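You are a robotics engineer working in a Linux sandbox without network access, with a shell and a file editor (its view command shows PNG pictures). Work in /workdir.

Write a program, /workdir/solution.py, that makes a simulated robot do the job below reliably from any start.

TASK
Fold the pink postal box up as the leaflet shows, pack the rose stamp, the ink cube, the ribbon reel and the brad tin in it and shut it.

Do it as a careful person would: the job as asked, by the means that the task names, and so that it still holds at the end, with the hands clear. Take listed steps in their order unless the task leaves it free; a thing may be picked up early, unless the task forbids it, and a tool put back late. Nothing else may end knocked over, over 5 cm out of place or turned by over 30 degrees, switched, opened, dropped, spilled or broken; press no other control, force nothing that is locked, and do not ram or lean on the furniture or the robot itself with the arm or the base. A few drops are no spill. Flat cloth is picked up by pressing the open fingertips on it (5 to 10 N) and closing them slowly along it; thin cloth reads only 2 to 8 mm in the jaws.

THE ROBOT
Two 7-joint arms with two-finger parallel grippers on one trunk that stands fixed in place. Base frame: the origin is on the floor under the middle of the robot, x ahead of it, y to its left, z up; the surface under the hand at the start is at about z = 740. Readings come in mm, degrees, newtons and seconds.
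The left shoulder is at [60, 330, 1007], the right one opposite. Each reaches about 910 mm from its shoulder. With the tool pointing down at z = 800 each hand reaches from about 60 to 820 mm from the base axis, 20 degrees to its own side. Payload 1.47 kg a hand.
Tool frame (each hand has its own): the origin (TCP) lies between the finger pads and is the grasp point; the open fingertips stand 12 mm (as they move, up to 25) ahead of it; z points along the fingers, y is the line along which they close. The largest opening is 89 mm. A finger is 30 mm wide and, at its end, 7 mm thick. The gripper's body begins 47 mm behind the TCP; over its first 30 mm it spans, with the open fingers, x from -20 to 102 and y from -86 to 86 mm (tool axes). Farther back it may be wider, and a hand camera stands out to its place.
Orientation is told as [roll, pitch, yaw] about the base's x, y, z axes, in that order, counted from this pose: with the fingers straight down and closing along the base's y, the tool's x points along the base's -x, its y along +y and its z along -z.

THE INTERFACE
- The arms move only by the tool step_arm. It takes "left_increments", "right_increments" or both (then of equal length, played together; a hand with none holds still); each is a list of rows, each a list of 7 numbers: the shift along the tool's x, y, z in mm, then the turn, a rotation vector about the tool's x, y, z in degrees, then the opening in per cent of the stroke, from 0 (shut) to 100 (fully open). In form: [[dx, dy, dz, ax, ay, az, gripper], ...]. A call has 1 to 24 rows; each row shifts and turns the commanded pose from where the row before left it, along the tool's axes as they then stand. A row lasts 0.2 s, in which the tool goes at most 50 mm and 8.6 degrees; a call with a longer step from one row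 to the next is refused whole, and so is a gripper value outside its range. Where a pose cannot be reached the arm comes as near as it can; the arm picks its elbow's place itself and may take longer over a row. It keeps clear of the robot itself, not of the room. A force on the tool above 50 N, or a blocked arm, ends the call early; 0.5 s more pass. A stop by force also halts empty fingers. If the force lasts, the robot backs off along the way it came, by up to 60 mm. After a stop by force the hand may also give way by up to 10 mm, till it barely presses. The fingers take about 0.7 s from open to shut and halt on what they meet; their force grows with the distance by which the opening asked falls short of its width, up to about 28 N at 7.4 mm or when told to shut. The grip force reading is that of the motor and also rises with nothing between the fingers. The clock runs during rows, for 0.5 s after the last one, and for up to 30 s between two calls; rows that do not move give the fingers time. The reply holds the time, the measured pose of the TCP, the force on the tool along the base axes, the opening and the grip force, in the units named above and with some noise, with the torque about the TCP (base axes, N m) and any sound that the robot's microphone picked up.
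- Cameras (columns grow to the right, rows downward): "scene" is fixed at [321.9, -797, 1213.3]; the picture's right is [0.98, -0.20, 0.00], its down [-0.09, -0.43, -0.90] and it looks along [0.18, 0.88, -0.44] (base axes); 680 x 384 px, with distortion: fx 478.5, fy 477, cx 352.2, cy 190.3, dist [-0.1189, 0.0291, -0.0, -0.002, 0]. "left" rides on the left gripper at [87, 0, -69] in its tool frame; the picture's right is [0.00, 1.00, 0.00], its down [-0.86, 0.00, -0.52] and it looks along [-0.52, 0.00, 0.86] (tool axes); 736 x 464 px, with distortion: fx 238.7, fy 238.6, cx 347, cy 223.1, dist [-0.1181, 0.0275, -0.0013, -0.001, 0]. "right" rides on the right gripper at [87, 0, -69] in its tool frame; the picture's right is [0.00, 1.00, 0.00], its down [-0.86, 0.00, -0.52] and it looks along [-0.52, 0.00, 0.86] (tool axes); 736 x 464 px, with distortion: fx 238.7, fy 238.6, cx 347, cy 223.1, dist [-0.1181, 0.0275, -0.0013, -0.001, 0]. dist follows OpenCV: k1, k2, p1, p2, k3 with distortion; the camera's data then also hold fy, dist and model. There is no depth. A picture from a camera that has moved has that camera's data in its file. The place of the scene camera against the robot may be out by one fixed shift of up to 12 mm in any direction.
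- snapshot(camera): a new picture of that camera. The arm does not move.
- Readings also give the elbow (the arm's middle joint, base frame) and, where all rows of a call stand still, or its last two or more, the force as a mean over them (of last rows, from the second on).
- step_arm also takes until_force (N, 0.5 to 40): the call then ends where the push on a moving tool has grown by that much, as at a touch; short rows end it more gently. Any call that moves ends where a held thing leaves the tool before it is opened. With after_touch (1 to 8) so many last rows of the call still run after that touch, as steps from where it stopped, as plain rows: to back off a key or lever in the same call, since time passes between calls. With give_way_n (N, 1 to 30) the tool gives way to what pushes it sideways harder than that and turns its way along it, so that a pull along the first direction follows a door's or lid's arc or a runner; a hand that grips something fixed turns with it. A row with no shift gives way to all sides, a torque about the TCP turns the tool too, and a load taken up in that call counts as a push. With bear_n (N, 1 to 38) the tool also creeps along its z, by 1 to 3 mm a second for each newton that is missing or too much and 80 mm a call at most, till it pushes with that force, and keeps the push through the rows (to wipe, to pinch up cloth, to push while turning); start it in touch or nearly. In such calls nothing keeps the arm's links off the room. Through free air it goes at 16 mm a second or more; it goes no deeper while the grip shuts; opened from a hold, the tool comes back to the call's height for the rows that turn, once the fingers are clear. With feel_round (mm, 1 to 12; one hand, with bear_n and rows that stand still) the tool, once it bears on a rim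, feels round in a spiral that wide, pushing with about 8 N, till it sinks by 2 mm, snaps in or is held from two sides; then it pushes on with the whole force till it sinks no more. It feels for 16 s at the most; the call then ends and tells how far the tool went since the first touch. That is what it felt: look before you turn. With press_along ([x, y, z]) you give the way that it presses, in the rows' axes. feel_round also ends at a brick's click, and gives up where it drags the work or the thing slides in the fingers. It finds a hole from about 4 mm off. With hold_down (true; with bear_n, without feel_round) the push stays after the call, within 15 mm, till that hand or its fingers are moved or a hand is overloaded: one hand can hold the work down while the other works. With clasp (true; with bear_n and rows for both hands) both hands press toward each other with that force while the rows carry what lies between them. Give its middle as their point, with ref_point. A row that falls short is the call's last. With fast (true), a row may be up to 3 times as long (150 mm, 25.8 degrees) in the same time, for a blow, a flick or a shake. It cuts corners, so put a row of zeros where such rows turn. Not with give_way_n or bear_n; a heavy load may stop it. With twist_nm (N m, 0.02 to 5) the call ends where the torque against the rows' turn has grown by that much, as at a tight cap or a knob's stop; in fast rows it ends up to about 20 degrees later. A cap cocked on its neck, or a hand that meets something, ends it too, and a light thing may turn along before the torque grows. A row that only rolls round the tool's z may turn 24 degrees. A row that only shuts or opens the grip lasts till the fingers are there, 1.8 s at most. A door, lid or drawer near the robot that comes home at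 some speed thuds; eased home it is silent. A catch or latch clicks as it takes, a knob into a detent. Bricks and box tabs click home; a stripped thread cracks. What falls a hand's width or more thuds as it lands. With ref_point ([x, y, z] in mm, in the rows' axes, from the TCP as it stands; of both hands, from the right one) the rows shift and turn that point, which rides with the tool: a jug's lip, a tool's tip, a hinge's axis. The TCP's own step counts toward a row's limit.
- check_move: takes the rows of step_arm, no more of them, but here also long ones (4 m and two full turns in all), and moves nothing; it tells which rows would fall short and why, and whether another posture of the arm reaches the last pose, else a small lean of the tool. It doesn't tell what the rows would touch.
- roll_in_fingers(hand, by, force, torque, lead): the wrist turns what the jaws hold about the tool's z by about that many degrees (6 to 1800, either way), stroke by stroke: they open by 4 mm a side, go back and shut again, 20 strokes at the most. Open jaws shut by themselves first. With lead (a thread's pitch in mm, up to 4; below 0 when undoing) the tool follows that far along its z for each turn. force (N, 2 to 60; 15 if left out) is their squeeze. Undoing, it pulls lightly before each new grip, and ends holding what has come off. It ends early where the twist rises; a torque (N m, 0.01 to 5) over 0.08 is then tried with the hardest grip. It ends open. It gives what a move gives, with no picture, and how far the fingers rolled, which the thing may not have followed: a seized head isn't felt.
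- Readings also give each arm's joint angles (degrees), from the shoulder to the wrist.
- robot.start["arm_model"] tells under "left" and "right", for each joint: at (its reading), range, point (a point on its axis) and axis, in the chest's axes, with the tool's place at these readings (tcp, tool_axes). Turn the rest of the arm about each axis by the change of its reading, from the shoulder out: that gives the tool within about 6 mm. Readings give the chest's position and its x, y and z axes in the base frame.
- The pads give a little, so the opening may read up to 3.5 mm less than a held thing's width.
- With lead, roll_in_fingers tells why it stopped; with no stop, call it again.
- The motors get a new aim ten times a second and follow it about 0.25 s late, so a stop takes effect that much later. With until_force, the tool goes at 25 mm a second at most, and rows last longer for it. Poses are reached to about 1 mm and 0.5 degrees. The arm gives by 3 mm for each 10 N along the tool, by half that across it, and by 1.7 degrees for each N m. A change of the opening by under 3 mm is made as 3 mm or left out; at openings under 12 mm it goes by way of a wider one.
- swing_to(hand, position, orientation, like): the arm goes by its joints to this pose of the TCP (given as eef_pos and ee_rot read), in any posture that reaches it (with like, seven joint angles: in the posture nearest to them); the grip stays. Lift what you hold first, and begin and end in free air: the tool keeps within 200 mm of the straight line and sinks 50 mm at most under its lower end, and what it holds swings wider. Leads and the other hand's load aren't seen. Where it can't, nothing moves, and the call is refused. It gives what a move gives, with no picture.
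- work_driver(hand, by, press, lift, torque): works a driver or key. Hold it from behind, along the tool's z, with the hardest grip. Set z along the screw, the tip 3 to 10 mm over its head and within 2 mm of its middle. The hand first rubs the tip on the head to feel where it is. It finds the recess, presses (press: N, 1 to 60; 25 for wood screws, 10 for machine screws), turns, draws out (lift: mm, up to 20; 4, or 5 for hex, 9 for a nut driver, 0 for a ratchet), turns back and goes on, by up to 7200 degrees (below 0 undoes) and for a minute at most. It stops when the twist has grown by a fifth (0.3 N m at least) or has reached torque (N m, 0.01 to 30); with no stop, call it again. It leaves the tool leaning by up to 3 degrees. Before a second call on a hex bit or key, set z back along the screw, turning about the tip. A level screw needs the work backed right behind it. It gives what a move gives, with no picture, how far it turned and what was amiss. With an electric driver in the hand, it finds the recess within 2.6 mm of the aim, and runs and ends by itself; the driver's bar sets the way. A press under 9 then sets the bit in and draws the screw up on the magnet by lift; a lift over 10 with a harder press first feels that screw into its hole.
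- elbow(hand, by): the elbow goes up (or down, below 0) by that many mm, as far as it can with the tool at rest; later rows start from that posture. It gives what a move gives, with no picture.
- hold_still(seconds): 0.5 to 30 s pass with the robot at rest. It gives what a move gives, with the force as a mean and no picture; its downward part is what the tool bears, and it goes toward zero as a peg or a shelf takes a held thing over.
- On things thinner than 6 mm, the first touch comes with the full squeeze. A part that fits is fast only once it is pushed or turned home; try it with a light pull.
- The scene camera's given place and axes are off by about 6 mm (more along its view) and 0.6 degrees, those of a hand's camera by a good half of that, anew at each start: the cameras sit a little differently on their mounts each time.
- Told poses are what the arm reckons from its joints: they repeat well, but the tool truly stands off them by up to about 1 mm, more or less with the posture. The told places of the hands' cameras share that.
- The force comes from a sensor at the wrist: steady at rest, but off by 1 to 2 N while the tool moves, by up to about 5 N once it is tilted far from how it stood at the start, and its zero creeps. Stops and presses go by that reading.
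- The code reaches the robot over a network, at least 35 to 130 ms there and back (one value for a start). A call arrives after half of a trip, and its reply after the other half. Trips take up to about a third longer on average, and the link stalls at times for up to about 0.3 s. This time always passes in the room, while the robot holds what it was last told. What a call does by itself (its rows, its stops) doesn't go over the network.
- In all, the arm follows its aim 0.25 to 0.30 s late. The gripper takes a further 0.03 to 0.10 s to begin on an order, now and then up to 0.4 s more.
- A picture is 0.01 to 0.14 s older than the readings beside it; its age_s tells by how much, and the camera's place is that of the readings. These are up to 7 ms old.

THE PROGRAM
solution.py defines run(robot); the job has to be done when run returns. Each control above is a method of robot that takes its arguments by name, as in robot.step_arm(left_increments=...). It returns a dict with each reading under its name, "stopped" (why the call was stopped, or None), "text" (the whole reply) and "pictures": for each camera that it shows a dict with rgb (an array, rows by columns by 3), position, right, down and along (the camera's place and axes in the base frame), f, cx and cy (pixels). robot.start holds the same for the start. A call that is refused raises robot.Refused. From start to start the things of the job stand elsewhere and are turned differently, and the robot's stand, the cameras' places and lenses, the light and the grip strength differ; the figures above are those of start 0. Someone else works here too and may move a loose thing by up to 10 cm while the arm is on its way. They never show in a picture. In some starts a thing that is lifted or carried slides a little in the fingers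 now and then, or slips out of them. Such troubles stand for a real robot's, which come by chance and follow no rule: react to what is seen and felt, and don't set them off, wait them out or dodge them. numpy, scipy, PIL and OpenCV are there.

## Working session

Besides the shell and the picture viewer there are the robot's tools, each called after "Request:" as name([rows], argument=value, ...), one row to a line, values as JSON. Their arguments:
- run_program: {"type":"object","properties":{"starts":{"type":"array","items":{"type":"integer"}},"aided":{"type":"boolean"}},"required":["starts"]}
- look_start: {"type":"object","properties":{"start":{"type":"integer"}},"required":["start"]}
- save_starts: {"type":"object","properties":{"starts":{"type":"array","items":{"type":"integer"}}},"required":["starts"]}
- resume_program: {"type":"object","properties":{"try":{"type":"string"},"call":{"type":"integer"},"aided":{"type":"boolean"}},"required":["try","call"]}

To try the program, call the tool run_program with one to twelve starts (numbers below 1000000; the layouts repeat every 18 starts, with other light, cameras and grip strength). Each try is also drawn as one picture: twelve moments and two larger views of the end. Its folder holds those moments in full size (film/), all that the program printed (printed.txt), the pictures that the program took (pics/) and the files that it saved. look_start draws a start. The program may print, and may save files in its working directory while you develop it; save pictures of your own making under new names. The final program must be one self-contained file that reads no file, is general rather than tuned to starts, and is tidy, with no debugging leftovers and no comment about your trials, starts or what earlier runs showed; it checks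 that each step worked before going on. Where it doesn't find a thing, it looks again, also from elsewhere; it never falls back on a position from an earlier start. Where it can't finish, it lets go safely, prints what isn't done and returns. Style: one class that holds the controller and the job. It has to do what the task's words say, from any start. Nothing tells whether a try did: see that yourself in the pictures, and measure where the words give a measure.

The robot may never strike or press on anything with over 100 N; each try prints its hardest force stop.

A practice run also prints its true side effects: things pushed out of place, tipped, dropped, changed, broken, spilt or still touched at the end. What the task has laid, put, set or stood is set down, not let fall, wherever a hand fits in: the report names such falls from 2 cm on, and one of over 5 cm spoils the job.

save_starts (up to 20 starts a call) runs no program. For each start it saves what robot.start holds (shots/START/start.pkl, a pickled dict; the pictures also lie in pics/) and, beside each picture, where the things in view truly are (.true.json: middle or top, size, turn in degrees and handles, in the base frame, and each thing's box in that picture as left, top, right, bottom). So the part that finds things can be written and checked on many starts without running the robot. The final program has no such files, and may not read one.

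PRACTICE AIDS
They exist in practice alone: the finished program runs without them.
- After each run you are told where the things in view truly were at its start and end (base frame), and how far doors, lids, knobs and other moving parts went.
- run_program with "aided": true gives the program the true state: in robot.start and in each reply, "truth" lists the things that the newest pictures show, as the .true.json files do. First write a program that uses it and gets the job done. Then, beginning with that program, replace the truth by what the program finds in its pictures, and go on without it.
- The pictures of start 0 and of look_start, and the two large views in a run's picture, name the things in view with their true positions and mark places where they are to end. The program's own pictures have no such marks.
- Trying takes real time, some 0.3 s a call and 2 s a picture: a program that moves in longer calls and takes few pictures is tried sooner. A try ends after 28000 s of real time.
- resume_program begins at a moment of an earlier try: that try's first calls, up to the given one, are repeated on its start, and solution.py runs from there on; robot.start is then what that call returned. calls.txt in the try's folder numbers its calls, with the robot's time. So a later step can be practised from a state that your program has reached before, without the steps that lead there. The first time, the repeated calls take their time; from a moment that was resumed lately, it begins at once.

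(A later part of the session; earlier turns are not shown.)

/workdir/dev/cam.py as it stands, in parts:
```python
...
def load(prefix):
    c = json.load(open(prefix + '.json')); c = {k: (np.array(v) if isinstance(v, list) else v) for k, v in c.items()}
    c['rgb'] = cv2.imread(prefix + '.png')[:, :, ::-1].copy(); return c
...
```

View /workdir/pics/leaf2.png

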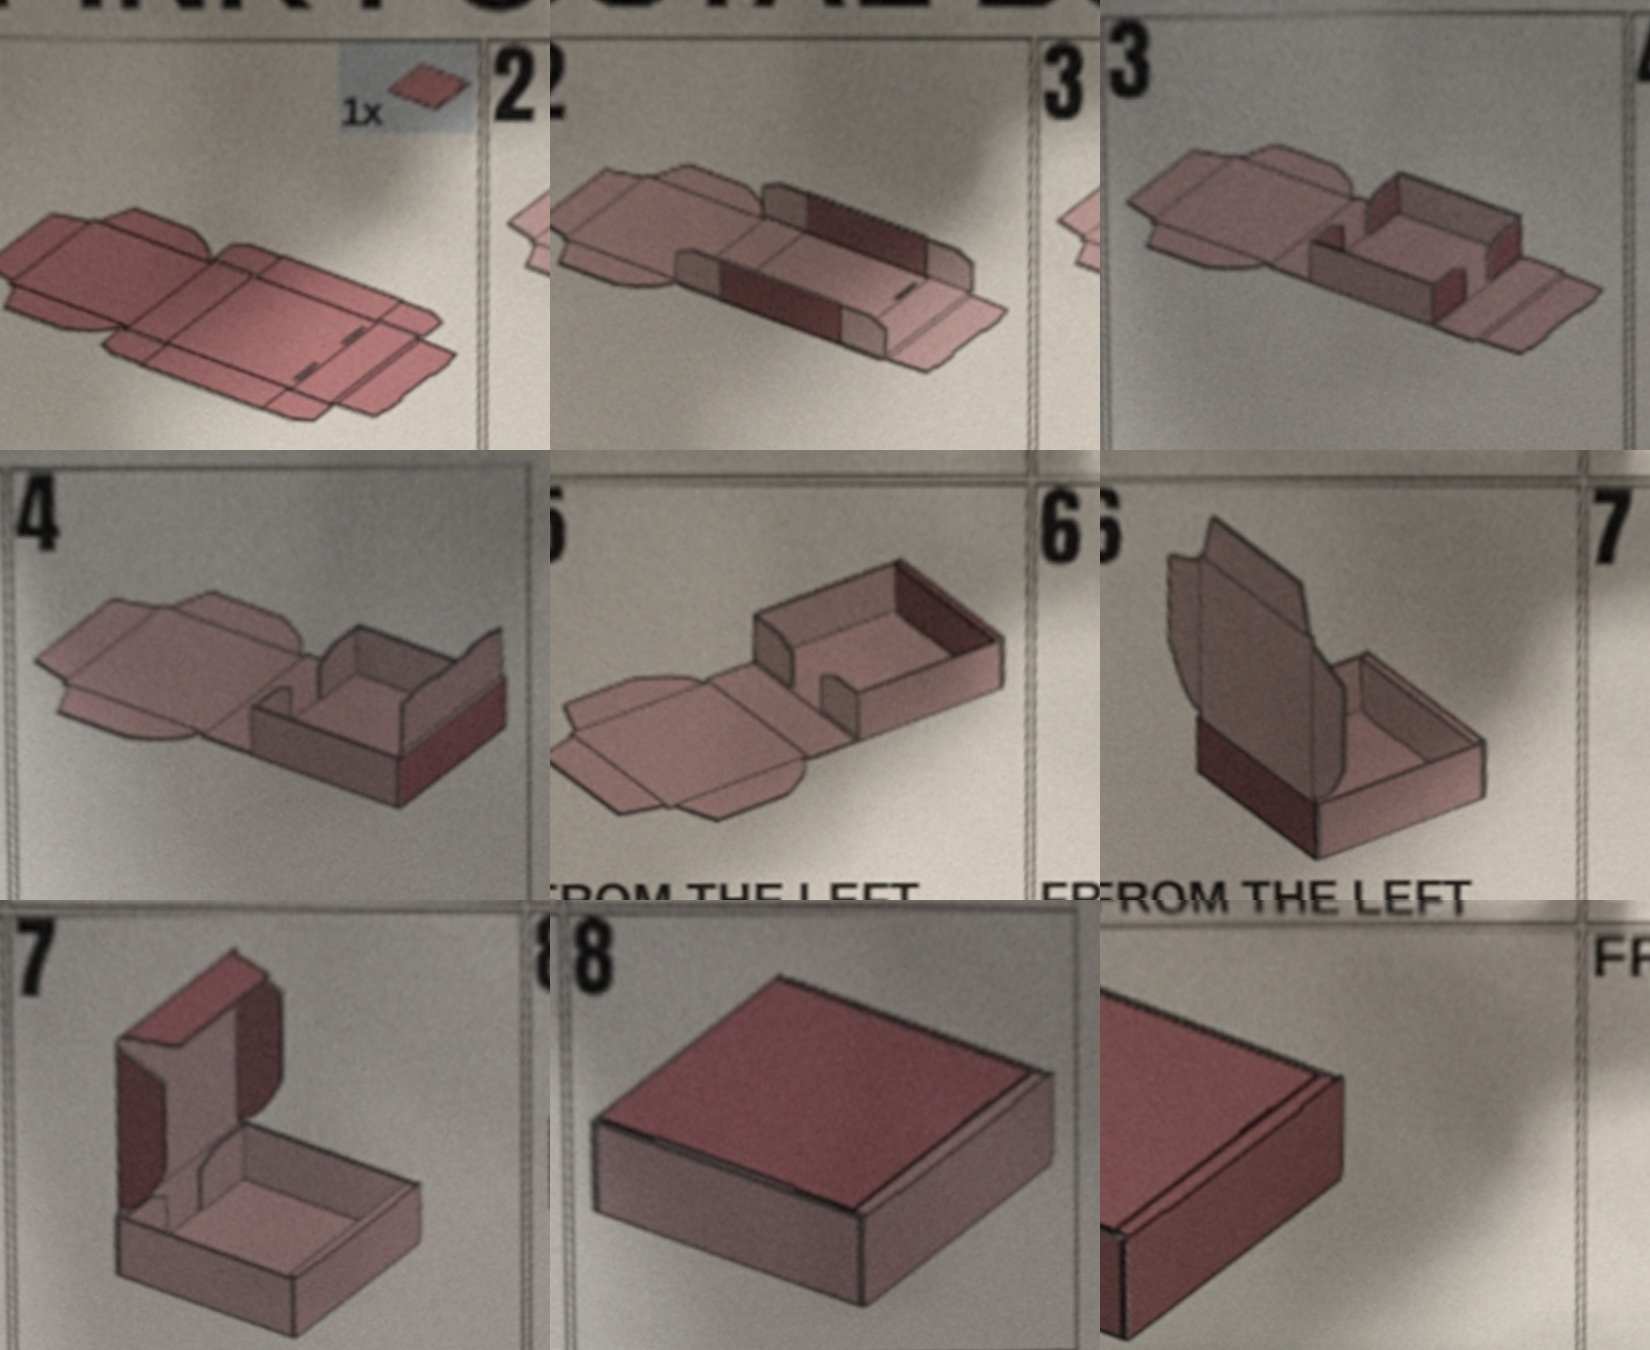

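View /workdir/pics/blank.png

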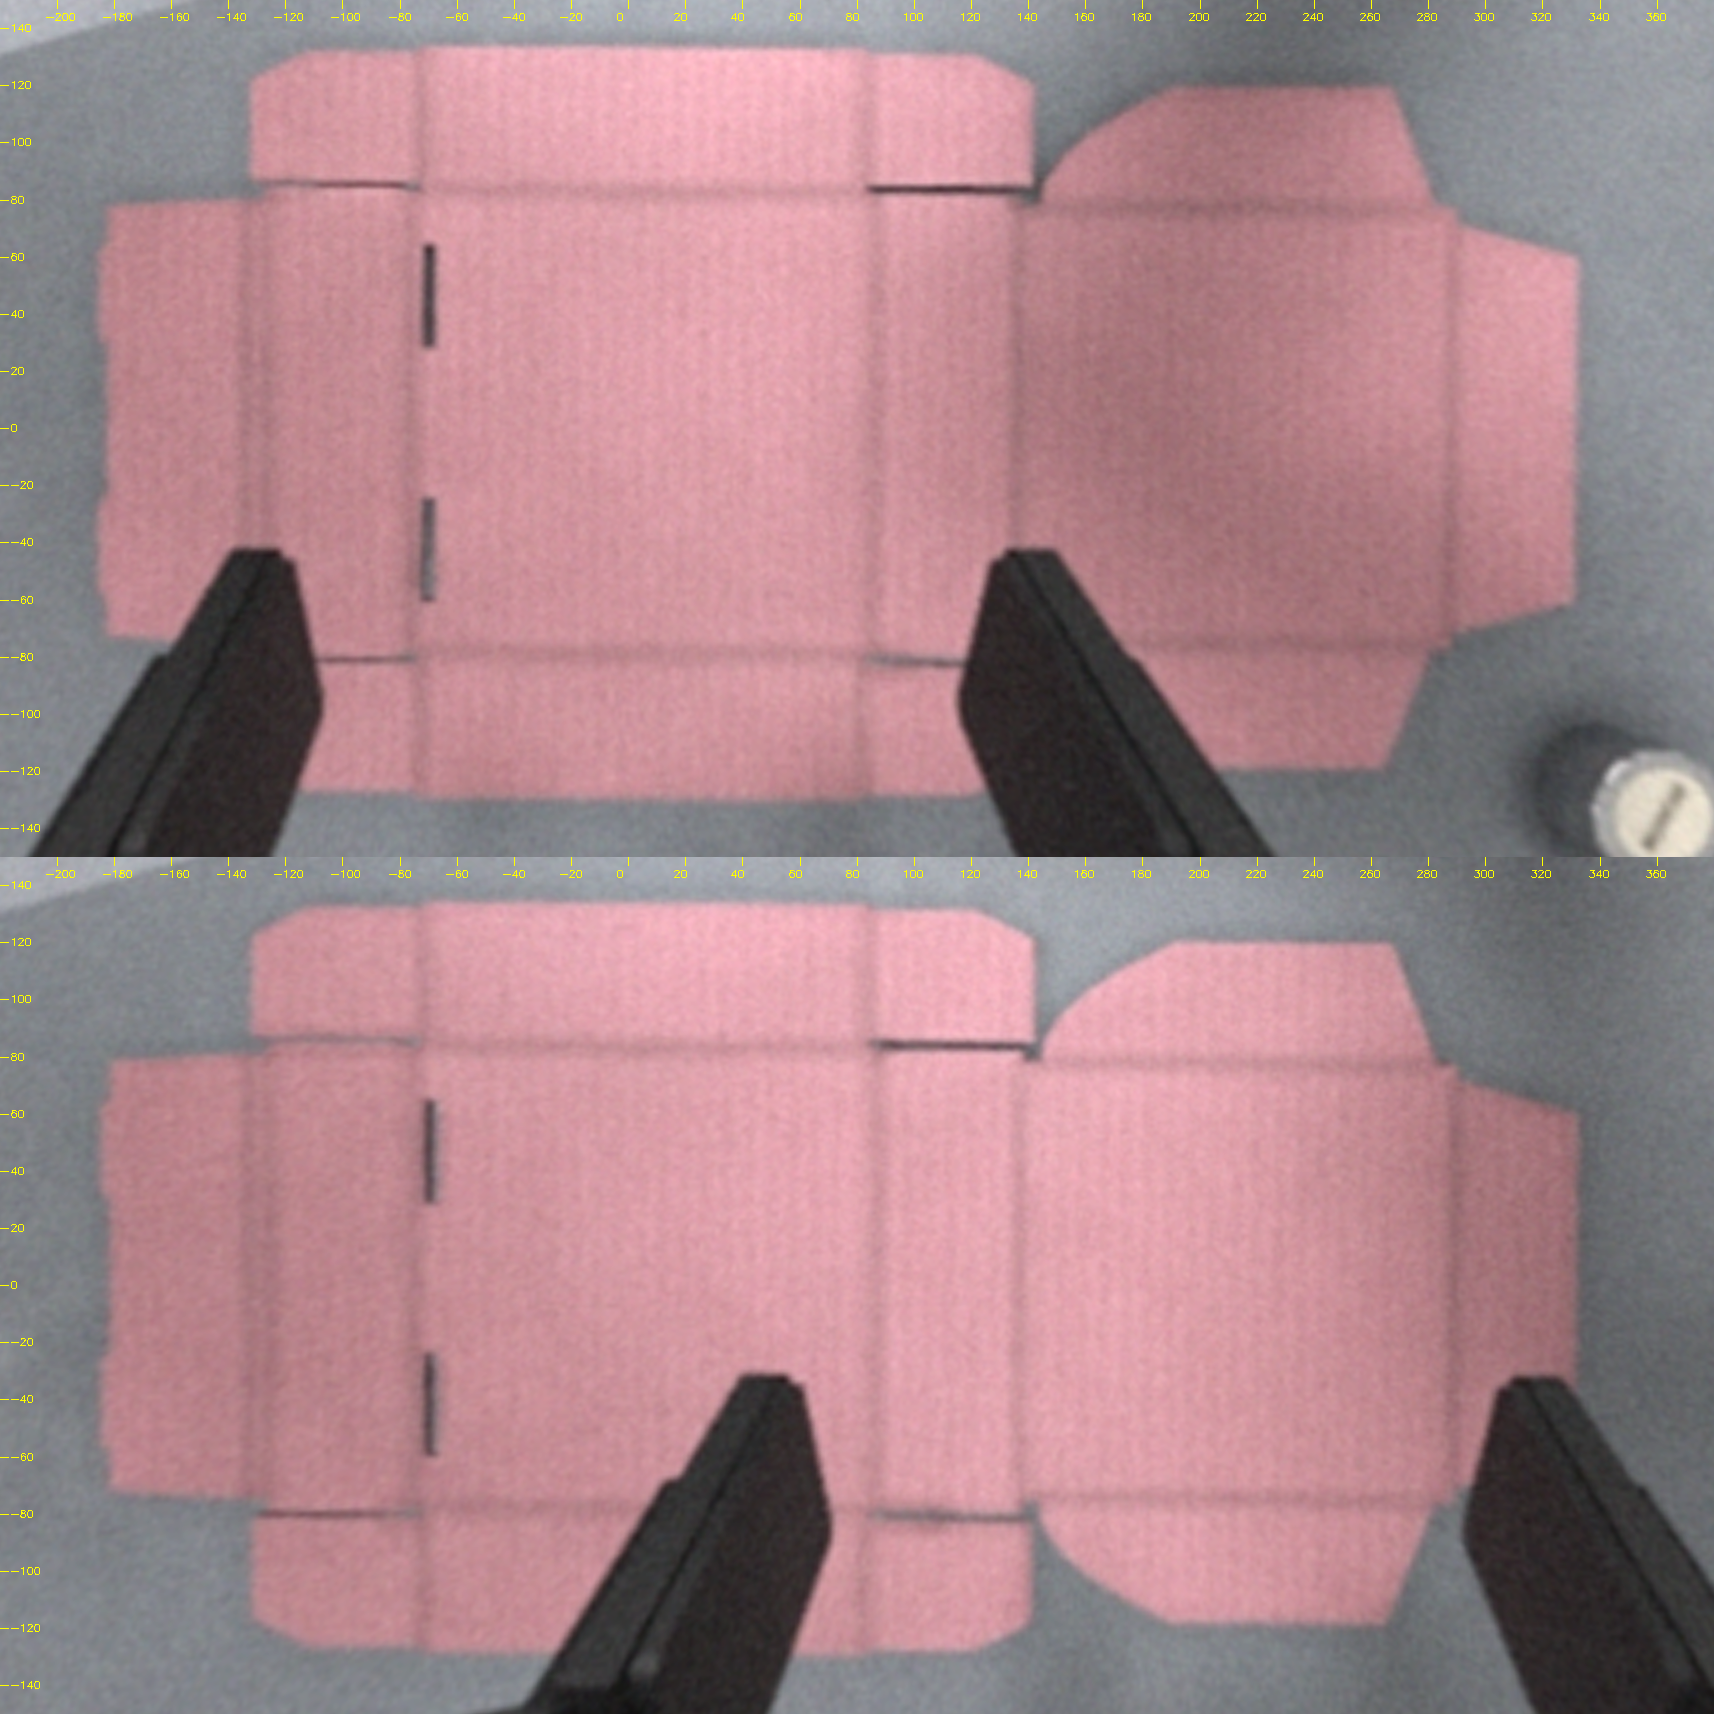

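View /workdir/pics/grip.png

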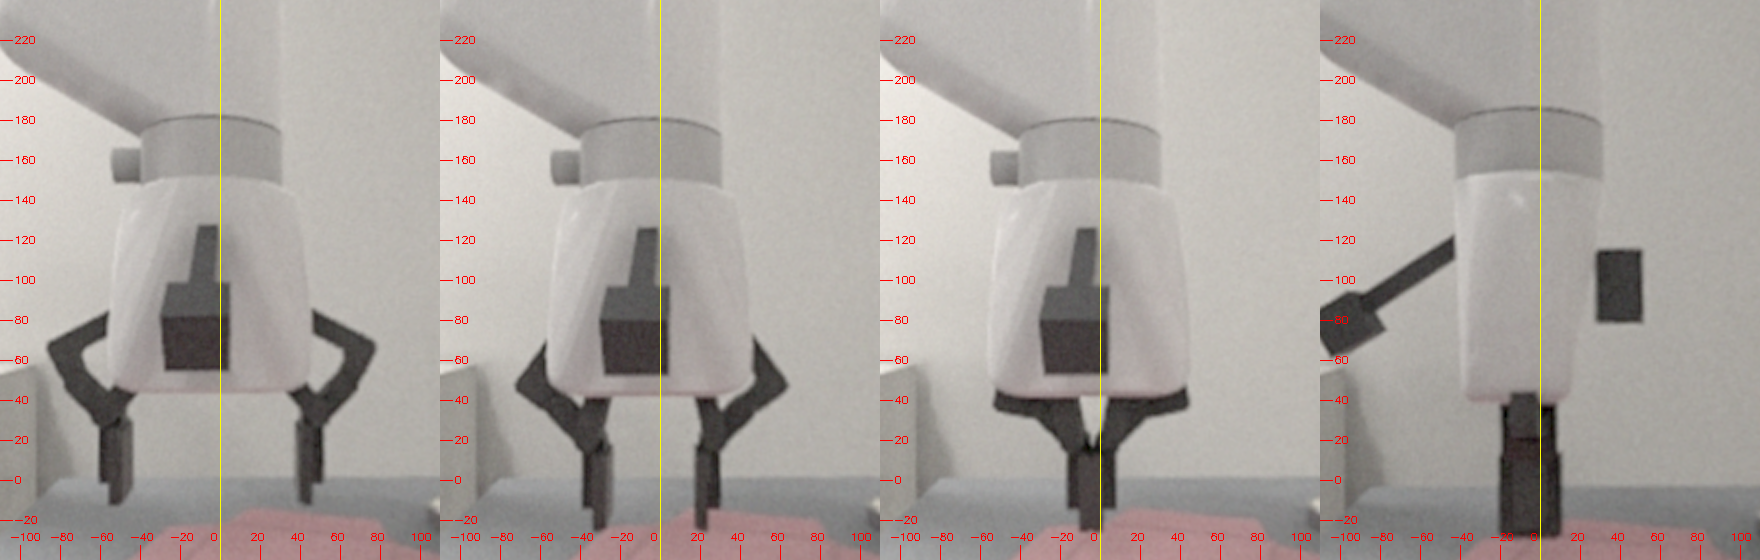

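View /workdir/runs/017_start0/film.png

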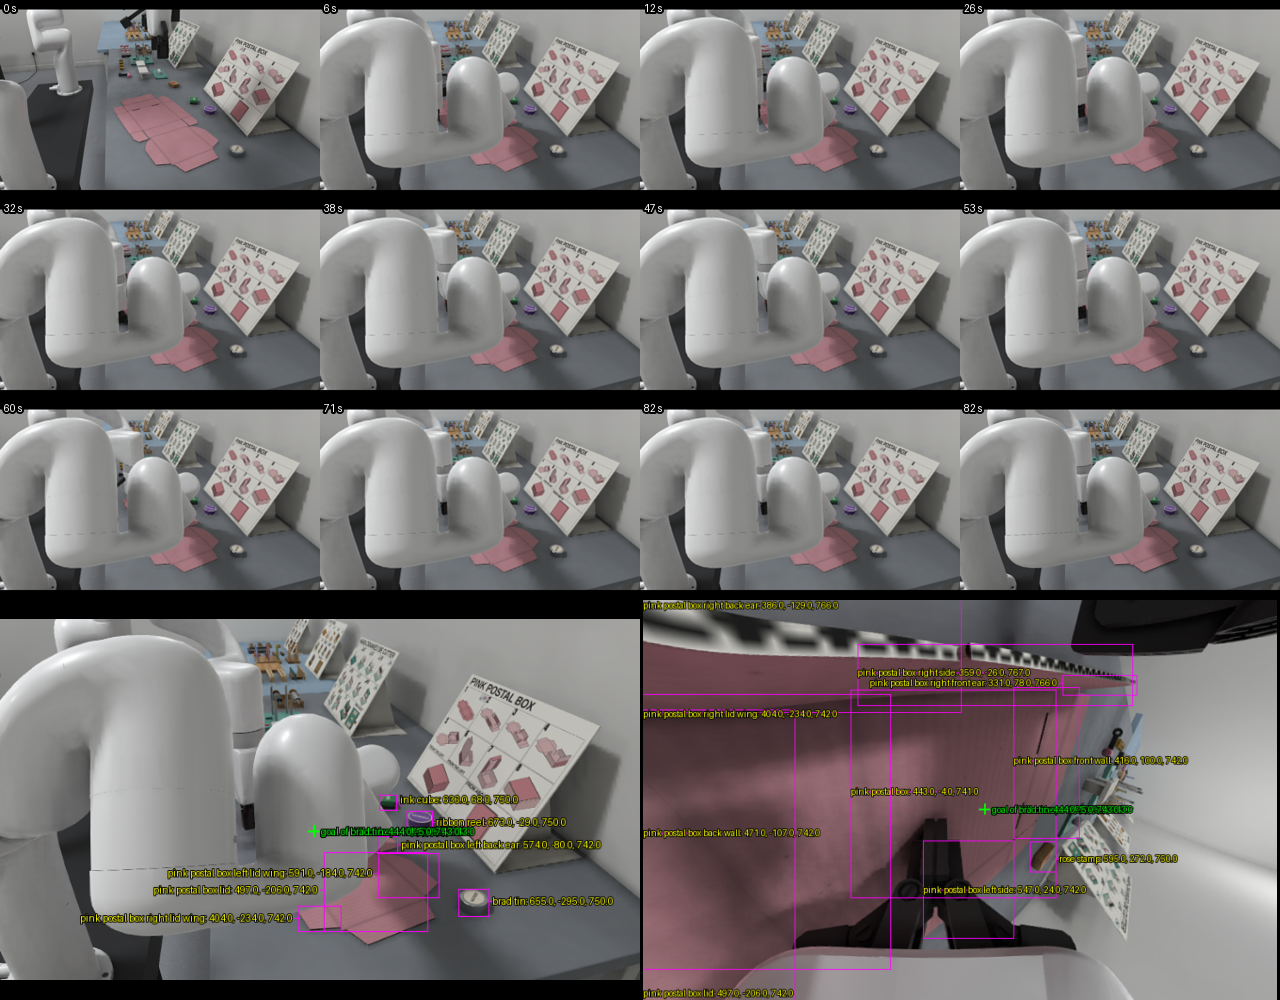

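```bash
cd /workdir; sed -n '/^def run/,$p' runs/016_start0/solution.py; cat runs/016_start0/printed.txt; python3 - <<'E'
import json,pickle,numpy as np,glob
for s in range(18):
    T={}
    for f in glob.glob(f'shots/{s}/pics/*.true.json'):
        for t in json.load(open(f))['things']: T[t['name']]=t
    st=pickle.load(open(f'shots/{s}/start.pkl','rb'))
    b=T['pink postal box']; a=np.radians(b['yaw']-180); B=np.array([[np.cos(a),-np.sin(a)],[np.sin(a),np.cos(a)]])
    out=f"{s:2d} c{b['centre'][:2]} yaw{(b['yaw'])%360-180:+.0f} "
    for n in ['rose stamp','ink cube','ribbon reel','brad tin']:
        if n in T:
            p=B.T@(np.array(T[n]['centre'][:2])-b['centre'][:2]); out+=f" {n[:4]}({p[0]:.0f},{p[1]:.0f})"
        else: out+=f' {n[:4]} ?'
    print(out, 'L',np.round(st['left_eef_pos']).astype(int),'R',np.round(st['right_eef_pos']).astype(int), st['left_ee_rot'])
E
```

```text
def run(robot):
    b = Base(robot); b.truth()
    b.frame([439,-4],196.3)
    L,R='left','right'
    Rh=b.tool(0,(0,-40))
    Rt=b.tool(0,(1,0)); ref=(-15,0,0); g=0; y=20
    b.play({R:[b.W(R,[0,-45,60],Rh,0),b.W(R,[0,-45,14],Rh,0)],L:[b.W(L,[-138,y,90],Rt,0,ref),b.W(L,[-138,y,6],Rt,0,ref)]})
    b.rel(R,[0,0,-20],step=3,until_force=3)
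    b.still(R,6,bear_n=30,hold_down=True,press_along=[float(v) for v in b.cmd[R][1].T@b.B@[-0.3,-0.1,-1]]); b.log('bear',R)
    b.rel(L,[0,0,-12],step=2.5,until_force=2)
    p,Rw=b.cmd[L]
    for k in range(3):
        b.rel(L,[-126-(b.B.T@(b.cmd[L][0]-b.o))[0]-15,0,0],step=6); b.log('edge',L,ref)
        f=-b.force(L)[0]
        if abs(f-9)>1: b.rel(L,[(9-f)/1.6,0,0]); b.log('edge',L,ref)
        p,Rw=b.cmd[L]
        def arc(a): 
            r=45-(3.5+1.5*k)*min(1,a/10); a=np.radians(a); return np.array([45-r*np.cos(a),0,(r+3)*np.sin(a)])
        b.play({L:[(p+b.B@arc(a),Rw,g) for a in [3,8,14,20,26,32]]}); b.log('    lift',L,ref)
        f=-b.force(L)[0]
        b.rel(L,[-18,0,0]); b.log('free',L,ref)
        if f>3: break
        b.go(L,[-138,y,5],Rt,0,ref); b.rel(L,[0,0,-12],step=2.5,until_force=2)
    if b.T['right side']['now']<4: return
    b.play({L:[b.W(L,q,Rt,0,ref) for q in [[-138,y,2],[-127,y,3],[-124,y,12],[-117,y,22],[-105,y,28],[-90,y,35]]]},step=10); b.log('push',L,ref)
    for x,z in [(-82,35),(-72,35),(-63,35),(-54,32),(-45,27),(-38,20)]:
        b.go(L,[x,y,z],Rt,ref=ref,step=10); b.still(L,2); b.log('push',L,ref)
        b.go(L,[x-30,y,z],Rt,ref=ref,step=15); b.log('  free',L,ref)
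    b.last=robot.hold_still(seconds=8); b.log('later',L,ref,cam='scene')
bear t6 r tip[  0.3 -45.    5. ] F[ 0.3 -0.3 31.2] w0.0 oF[ 0.  -0.3  0. ] |  box [439.0, -4.0, 741.0] -164.0 t0
edge t9 l tip[-132.2   20.6    0. ] F[-9.   1.8  1.4] w0.0 oF[ 0.7 -0.4 31.1] |  box [439.0, -4.0, 741.0] -164.0 t0
    lift t11 l tip[-124.4   21.9   22.2] F[-12.1   2.2   0.3] w0.0 oF[ 3.5  0.4 29.9] | rs=25 box [442.0, -4.0, 741.0] -165.0 t0
free t12 l tip[-134.2   20.2   23.8] F[-0.1  0.   0.1] w0.0 oF[ 3.9  0.9 28.9] | rs=6 box [442.0, -4.0, 741.0] -165.0 t0
push t14 l tip[-92.9  19.4  36.2] F[-5.4 -0.2  3.6] w0.0 oF[ 7.2  0.2 28.5] | rs=70 box [446.0, -4.0, 741.0] -166.0 t0
push t16 l tip[-83.8  19.3  36. ] F[-3.7 -1.2  1.1] w0.0 oF[ 7.2  0.1 28.3] | rs=81 box [446.0, -4.0, 741.0] -166.0 t0
  free t17 l tip[-112.2   20.2   35. ] F[-0.1  0.2  0. ] w0.0 oF[ 7.4 -0.3 28.5] | rs=41 box [446.0, -4.0, 741.0] -166.0 t0
push t20 l tip[-67.3  18.3  51. ] F[ 0.1 12.6 32.8] w0.0 oF[ 7.6 -0.5 28. ] | rs=96 box [446.0, -4.0, 741.0] -166.0 t0
  free t21 l tip[-106.9   19.8   39.6] F[-9.9  5.4 11.8] w0.0 oF[ 7.4 -0.6 28.2] | rs=48 box [446.0, -4.0, 741.0] -166.0 t0
push t23 l tip[-55.6  17.6  49. ] F[ 5.1  7.4 24.4] w0.0 oF[ 7.1 -0.8 28.5] | rs=110 box [446.0, -4.0, 741.0] -166.0 t0
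  free t24 l tip[-99.   18.9  44.9] F[-12.6   9.2  23.4] w0.0 oF[ 7.3 -0.8 28. ] | rs=59 box [446.0, -4.0, 741.0] -166.0 t0
push t27 l tip[-45.1  16.7  43.8] F[ 8.8  3.8 19.4] w0.0 oF[ 6.  -1.3 28.9] | rs=123 box [445.0, -4.0, 741.0] -166.0 t0
  free t28 l tip[-81.2  17.8  50.8] F[-4.8 15.9 39.6] w0.0 oF[ 6.5 -1.3 28.2] | rs=81 box [445.0, -4.0, 741.0] -166.0 t0
push t30 l tip[-38.   16.   36.2] F[ 7.   0.5 13.7] w0.0 oF[ 5.2 -1.6 29.5] | rs=138 rbe=-6 rfe=-6 box [445.0, -5.0, 741.0] -166.0 t0
  free t32 l tip[-75.4  20.5  26.6] F[-2.   1.   0.4] w0.0 oF[ 4.9 -1.7 30. ] | rs=93 box [445.0, -5.0, 741.0] -166.0 t0
push t35 l tip[-44.5  16.8  22.1] F[-12.5   0.6   6.8] w0.0 oF[ 7.  -1.5 30. ] | rs=145 rbe=-22 rfe=-22 fw=1 box [448.0, -5.0, 741.0] -167.0 t0
  free t36 l tip[-68.1  18.9  20.5] F[-2.3 -0.7  0.8] w0.0 oF[ 7.  -1.4 30.2] | rs=106 rbe=-6 rfe=-6 fw=1 box [448.0, -5.0, 741.0] -167.0 t0
later t44 l tip[-68.1  19.1  20.4] F[-2.8 -0.5  1.7] w0.0 oF[ 6.3 -1.4 30.7] | rs=106 rbe=-6 rfe=-6 fw=1 box [448.0, -5.0, 741.0] -167.0 t0
 0 c[439.0, -4.0] yaw+16  rose(226,222) ink (209,15) ribb(218,-89) brad(127,-339) L [ 454  214 1067] R [ 440 -145 1046] [0.0, 0.0, 0.1]
 1 c[442.0, 17.0] yaw+1  rose(203,211) ink (218,-15) ribb(174,-184) brad(265,-274) L [ 434  160 1042] R [ 418 -198 1074] [0.0, 0.0, 0.1]
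 2 c[513.0, 88.0] yaw-49  rose(227,4) ink (236,97) ribb(390,-127) brad(292,60) L [ 440  146 1068] R [ 418 -198 1040] [0.0, 0.0, 0.1]
 3 c[470.0, -68.0] yaw-176  rose(-180,-109) ink (-178,94) ribb(-171,33) brad(-159,214) L [ 522   93 1023] R [ 424 -253 1061] [-0.2, 0.0, 0.0]
 4 c[445.0, 161.0] yaw-29  rose(202,182) ink (243,-28) ribb(304,-121) brad(290,-290) L [ 429  174 1033] R [ 437 -153 1039] [0.0, 0.0, 0.0]
 5 c[452.0, 7.0] yaw+2  rose(208,73) ink (210,-134) ribb(187,-206) brad(139,-342) L [ 432  165 1069] R [ 512 -335 1038] [0.0, 0.0, 0.1]
 6 c[559.0, 60.0] yaw-13  rose(100,266) ink (180,-49) ribb(206,-191) brad(208,-273) L [ 432  167 1049] R [ 425 -185 1052] [0.0, 0.0, 0.1]
 7 c[455.0, -61.0] yaw-7  rose(128,344) ink (182,41) ribb(171,-205) brad(176,-67) L [453  94 977] R [ 542 -274  992] [-0.1, -0.1, 0.1]
 8 c[407.0, 77.0] yaw+18  rose(196,93) ink (200,-87) ribb(144,-334) brad(110,-407) L [ 426  180 1044] R [ 438 -151 1068] [0.0, 0.0, 0.0]
 9 c[536.0, -225.0] yaw-18  rose(-112,217) ink (77,295) ribb(115,215) brad(249,-19) L [ 384   75 1055] R [ 395 -242 1083] [0.0, 0.0, 0.0]
10 c[385.0, -8.0] yaw-18  rose(204,164) ink (216,89) ribb(237,32) brad(295,-191) L [ 451  104 1052] R [ 574 -320 1016] [0.1, 0.1, 0.0]
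11 c[495.0, 111.0] yaw-19  rose(151,173) ink (161,77) ribb(215,-129) brad(215,-357) L [ 411  213 1044] R [ 419 -197 1074] [0.0, 0.0, 0.0]
12 c[409.0, -51.0] yaw+2  rose(225,133) ink (242,198) ribb(219,-56) brad(214,-255) L [ 436  156 1001] R [ 390 -249 1063] [0.1, 0.0, 0.0]
13 c[378.0, 16.0] yaw-15  rose(132,239) ink (214,-42) ribb(168,-159) brad(218,-276) L [ 447  120 1050] R [ 494 -315  976] [0.0, 0.0, 0.1]
14 c[409.0, -170.0] yaw-6  rose(167,311) ink (134,242) ribb(178,3) brad(205,-193) L [ 384   75 1081] R [ 394 -244 1056] [0.0, 0.0, 0.0]
15 c[400.0, 9.0] yaw+2  rose(230,-164) ink (184,-9) ribb(187,-280) brad(229,-418) L [ 458   69 1028] R [ 476 -375 1049] [0.0, 0.0, 0.0]
16 c[466.0, -192.0] yaw+23  rose(303,228) ink (229,97) ribb(195,38) brad(133,-160) L [ 388   54 1082] R [ 453 -283  977] [0.0, 0.0, 0.1]
17 c[414.0, 24.0] yaw+9  rose(170,-120) ink (216,30) ribb(196,-215) brad(139,-398) L [ 370  128 1079] R [ 447 -246 1061] [0.0, 0.0, 0.1]
```

```bash
cd /workdir
cat > dev/base.py <<'E'
import numpy as np, cv2
from scipy.spatial.transform import Rotation as Rot
np.set_printoptions(suppress=True, precision=1, linewidth=200)
R0 = np.diag([-1.0, 1.0, -1.0])
V = lambda *a: np.array(a, float)
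def rot_of(rpy):
    return Rot.from_euler('xyz', rpy, degrees=True).as_matrix() @ R0
def rpy_of(R):
    return Rot.from_matrix(R @ R0.T).as_euler('xyz', degrees=True)
def rv(axis, deg):
    return Rot.from_rotvec(np.array(axis, float) * np.radians(deg)).as_matrix()
def tipz(g):
    return float(np.interp(g, [0, 25, 50, 75, 100], [24.5, 25.3, 23.8, 19.6, 12.2]))
def cs(a):
    return np.cos(np.radians(a)), np.sin(np.radians(a))
class Base:
    """box frame: x away from robot side, y toward front wall, z above table"""
    def __init__(s, robot):
        s.r = robot; s.last = robot.start
        s.g = {h: round(min(100, s.last[h + '_grip_width'] / .887)) for h in ('left', 'right')}
        s.cmd = {h: s.pose(h) for h in s.g}
        s.T = {}; s.A = {}; s.m = None
        s.locate()
    def pose(s, h):
        return np.array(s.last[h + '_eef_pos'], float), rot_of(s.last[h + '_ee_rot'])
    def truth(s, cam=None):
        r = s.r.snapshot(camera=cam) if cam else s.last
        for t in r.get('truth', []): s.T[t['name'].replace('pink postal box ', '')] = t
        return r
    def angles(s, cam=None):
        r = s.truth(cam)
        b = s.T['pink postal box']
        return ' '.join(f"{''.join(w[0] for w in t['name'].split()[3:])}={t['now']:.0f}" for t in r['truth'] if 'now' in t and 'postal' in t['name'] and abs(t['now']) > .6) + f" box {b['centre'][0]:.0f},{b['centre'][1]:.0f},{b['centre'][2]:.0f} {b['yaw']:.0f} t{b['tilt']}"
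    def locate(s, cam=None):
        s.truth(cam); t = s.T['pink postal box']; s.frame(t['centre'], t['yaw'])
    def frame(s, c, yaw):
        if s.m is None:
            s.m = 1 if np.cos(np.radians(yaw)) < 0 else -1
            s.F, s.K = ('left', 'right')[::s.m]; s.M = np.diag([1.0, s.m, 1.0])
        s.o = np.array([c[0], c[1], 740.0]); s.B = rv([0, 0, 1], yaw - 180 * (s.m > 0)) @ s.M
    def tool(s, yaw=0, lean=(0, 0)):
        """lean: degrees that the wrist leans toward box +x, +y"""
        a = np.hypot(*lean)
        L = rv([-lean[1] / a, lean[0] / a, 0], a) if a else np.eye(3)
        return L @ rv([0, 0, 1], yaw) @ R0
    def W(s, h, p, R, g=None, ref=(0, 0, 0)):
        """world waypoint with the tip point (plus ref in tool axes) at box point p"""
        g = s.g[h] if g is None else g
        return (s.o + s.B @ (np.array(p, float) - R @ (np.array(ref) + [0, 0, tipz(g)])), s.B @ R @ s.M, g)
    def tip(s, h, ref=(0, 0, 0), cmd=False):
        p, R = s.cmd[h] if cmd else s.pose(h)
        return s.B.T @ (p + R @ s.M @ (np.array(ref) + [0, 0, tipz(s.g[h] if cmd else s.last[h + '_grip_width'] / .887)]) - s.o)
    def force(s, h):
        return s.B.T @ np.array(s.last[h + '_wrist_force'])
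    def dense(s, h, wps, step=45, turn=8):
        out = []; p0, Ra = s.cmd[h]; g0 = s.g[h]
        for p, R, g in wps:
            r = Rot.from_matrix(Ra.T @ R).as_rotvec()
            n = int(max(1, np.ceil(np.linalg.norm(p - p0) / step), np.ceil(np.degrees(np.linalg.norm(r)) / turn)))
            out += [(p0 + (p - p0) * i / n, Ra @ Rot.from_rotvec(r * i / n).as_matrix(), g) for i in range(1, n + 1)]
            p0, Ra = p, R
        return out
    def play(s, paths, step=45, turn=8, **kw):
        paths = {h: s.dense(h, w, step, turn) for h, w in paths.items()}
        n = max(map(len, paths.values()))
        paths = {h: w + [w[-1]] * (n - len(w)) for h, w in paths.items()}
        for i in range(0, n, 24):
            args = {}
            for h, w in paths.items():
                rows = []; p0, Ra = s.cmd[h]
                for p, R, g in w[i:i + 24]:
                    rows.append([float(v) for v in (*(Ra.T @ (p - p0)), *Rot.from_matrix(Ra.T @ R).as_rotvec(degrees=True), g)])
                    p0, Ra = p, R
                s.cmd[h] = (p0, Ra); s.g[h] = g
                args[h + '_increments'] = rows
            s.last = s.r.step_arm(**args, **kw)
            if s.last['stopped'] or 'bear_n' in kw:
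                for h in paths: s.cmd[h] = s.pose(h)
            if s.last['stopped']:
                if 'as much as was asked' not in s.last['stopped']: print('STOP', s.last['stopped'])
                break
        for h in paths:
            e = np.linalg.norm(s.cmd[h][0] - s.pose(h)[0])
            if e > 15: print('SHORT', h, round(e), s.last['text'][:300])
        return s.last['stopped']
    def go(s, h, p, R, g=None, ref=(0, 0, 0), **kw):
        return s.play({h: [s.W(h, p, R, g, ref)]}, **kw)
    def path(s, h, ps, R, g=None, ref=(0, 0, 0), **kw):
        return s.play({h: [s.W(h, p, R, g, ref) for p in ps]}, **kw)
    def rel(s, h, d, g=None, **kw):
        p, R = s.cmd[h]
        return s.play({h: [(p + s.B @ np.array(d, float), R, s.g[h] if g is None else g)]}, **kw)
    def still(s, h, n=3, g=None, **kw):
        return s.play({h: [(*s.cmd[h], s.g[h] if g is None else g)] * n}, **kw)
    def wait(s, t):
        s.last = s.r.hold_still(seconds=t)
    def sync(s, h):
        s.still(h, 2); s.cmd[h] = s.pose(h)
    def bear(s, h, n, along=(0, 0, -1)):
        s.still(h, 6, bear_n=n, hold_down=True, press_along=[float(v) for v in s.cmd[h][1].T @ s.B @ np.array(along, float)])
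    def log(s, tag, h, ref=(0, 0, 0), cam=None):
        o = 'left' if h == 'right' else 'right'
        print(f"{tag} t{s.last['t']:.0f} {h[0]} tip{s.tip(h, ref)} F{s.force(h)} w{s.last[h + '_grip_width']} oF{s.force(o)} | {s.angles(cam)}")
E
cat > dev/e.py <<'E'
def run(robot):
    b = Base(robot); F, K = b.F, b.K
    R = b.tool(0)
    b.go(F, [0, 0, 200], R, 100); robot.snapshot(camera=F)
    b.path(F, [[0, 0, 10]], R, 100)
    b.rel(F, [0, 0, -15], step=3, until_force=3)
    b.rel(F, [0, 0, -1.5]); b.log('press', F)
    b.rel(F, [-30, 0, 0], step=10); b.log('drag', F)
    b.rel(F, [-30, 50, 0], step=10); b.log('drag', F)
    p = b.tip(F, cmd=True); b.go(F, p, b.tool(-10 if b.T['pink postal box']['yaw'] < 0 else 35), turn=4); b.log('turn', F)
    b.rel(F, [0, 0, 150]); b.log('up', F)
E
cat dev/base.py dev/e.py > solution.py
```

```text
(no output)
```

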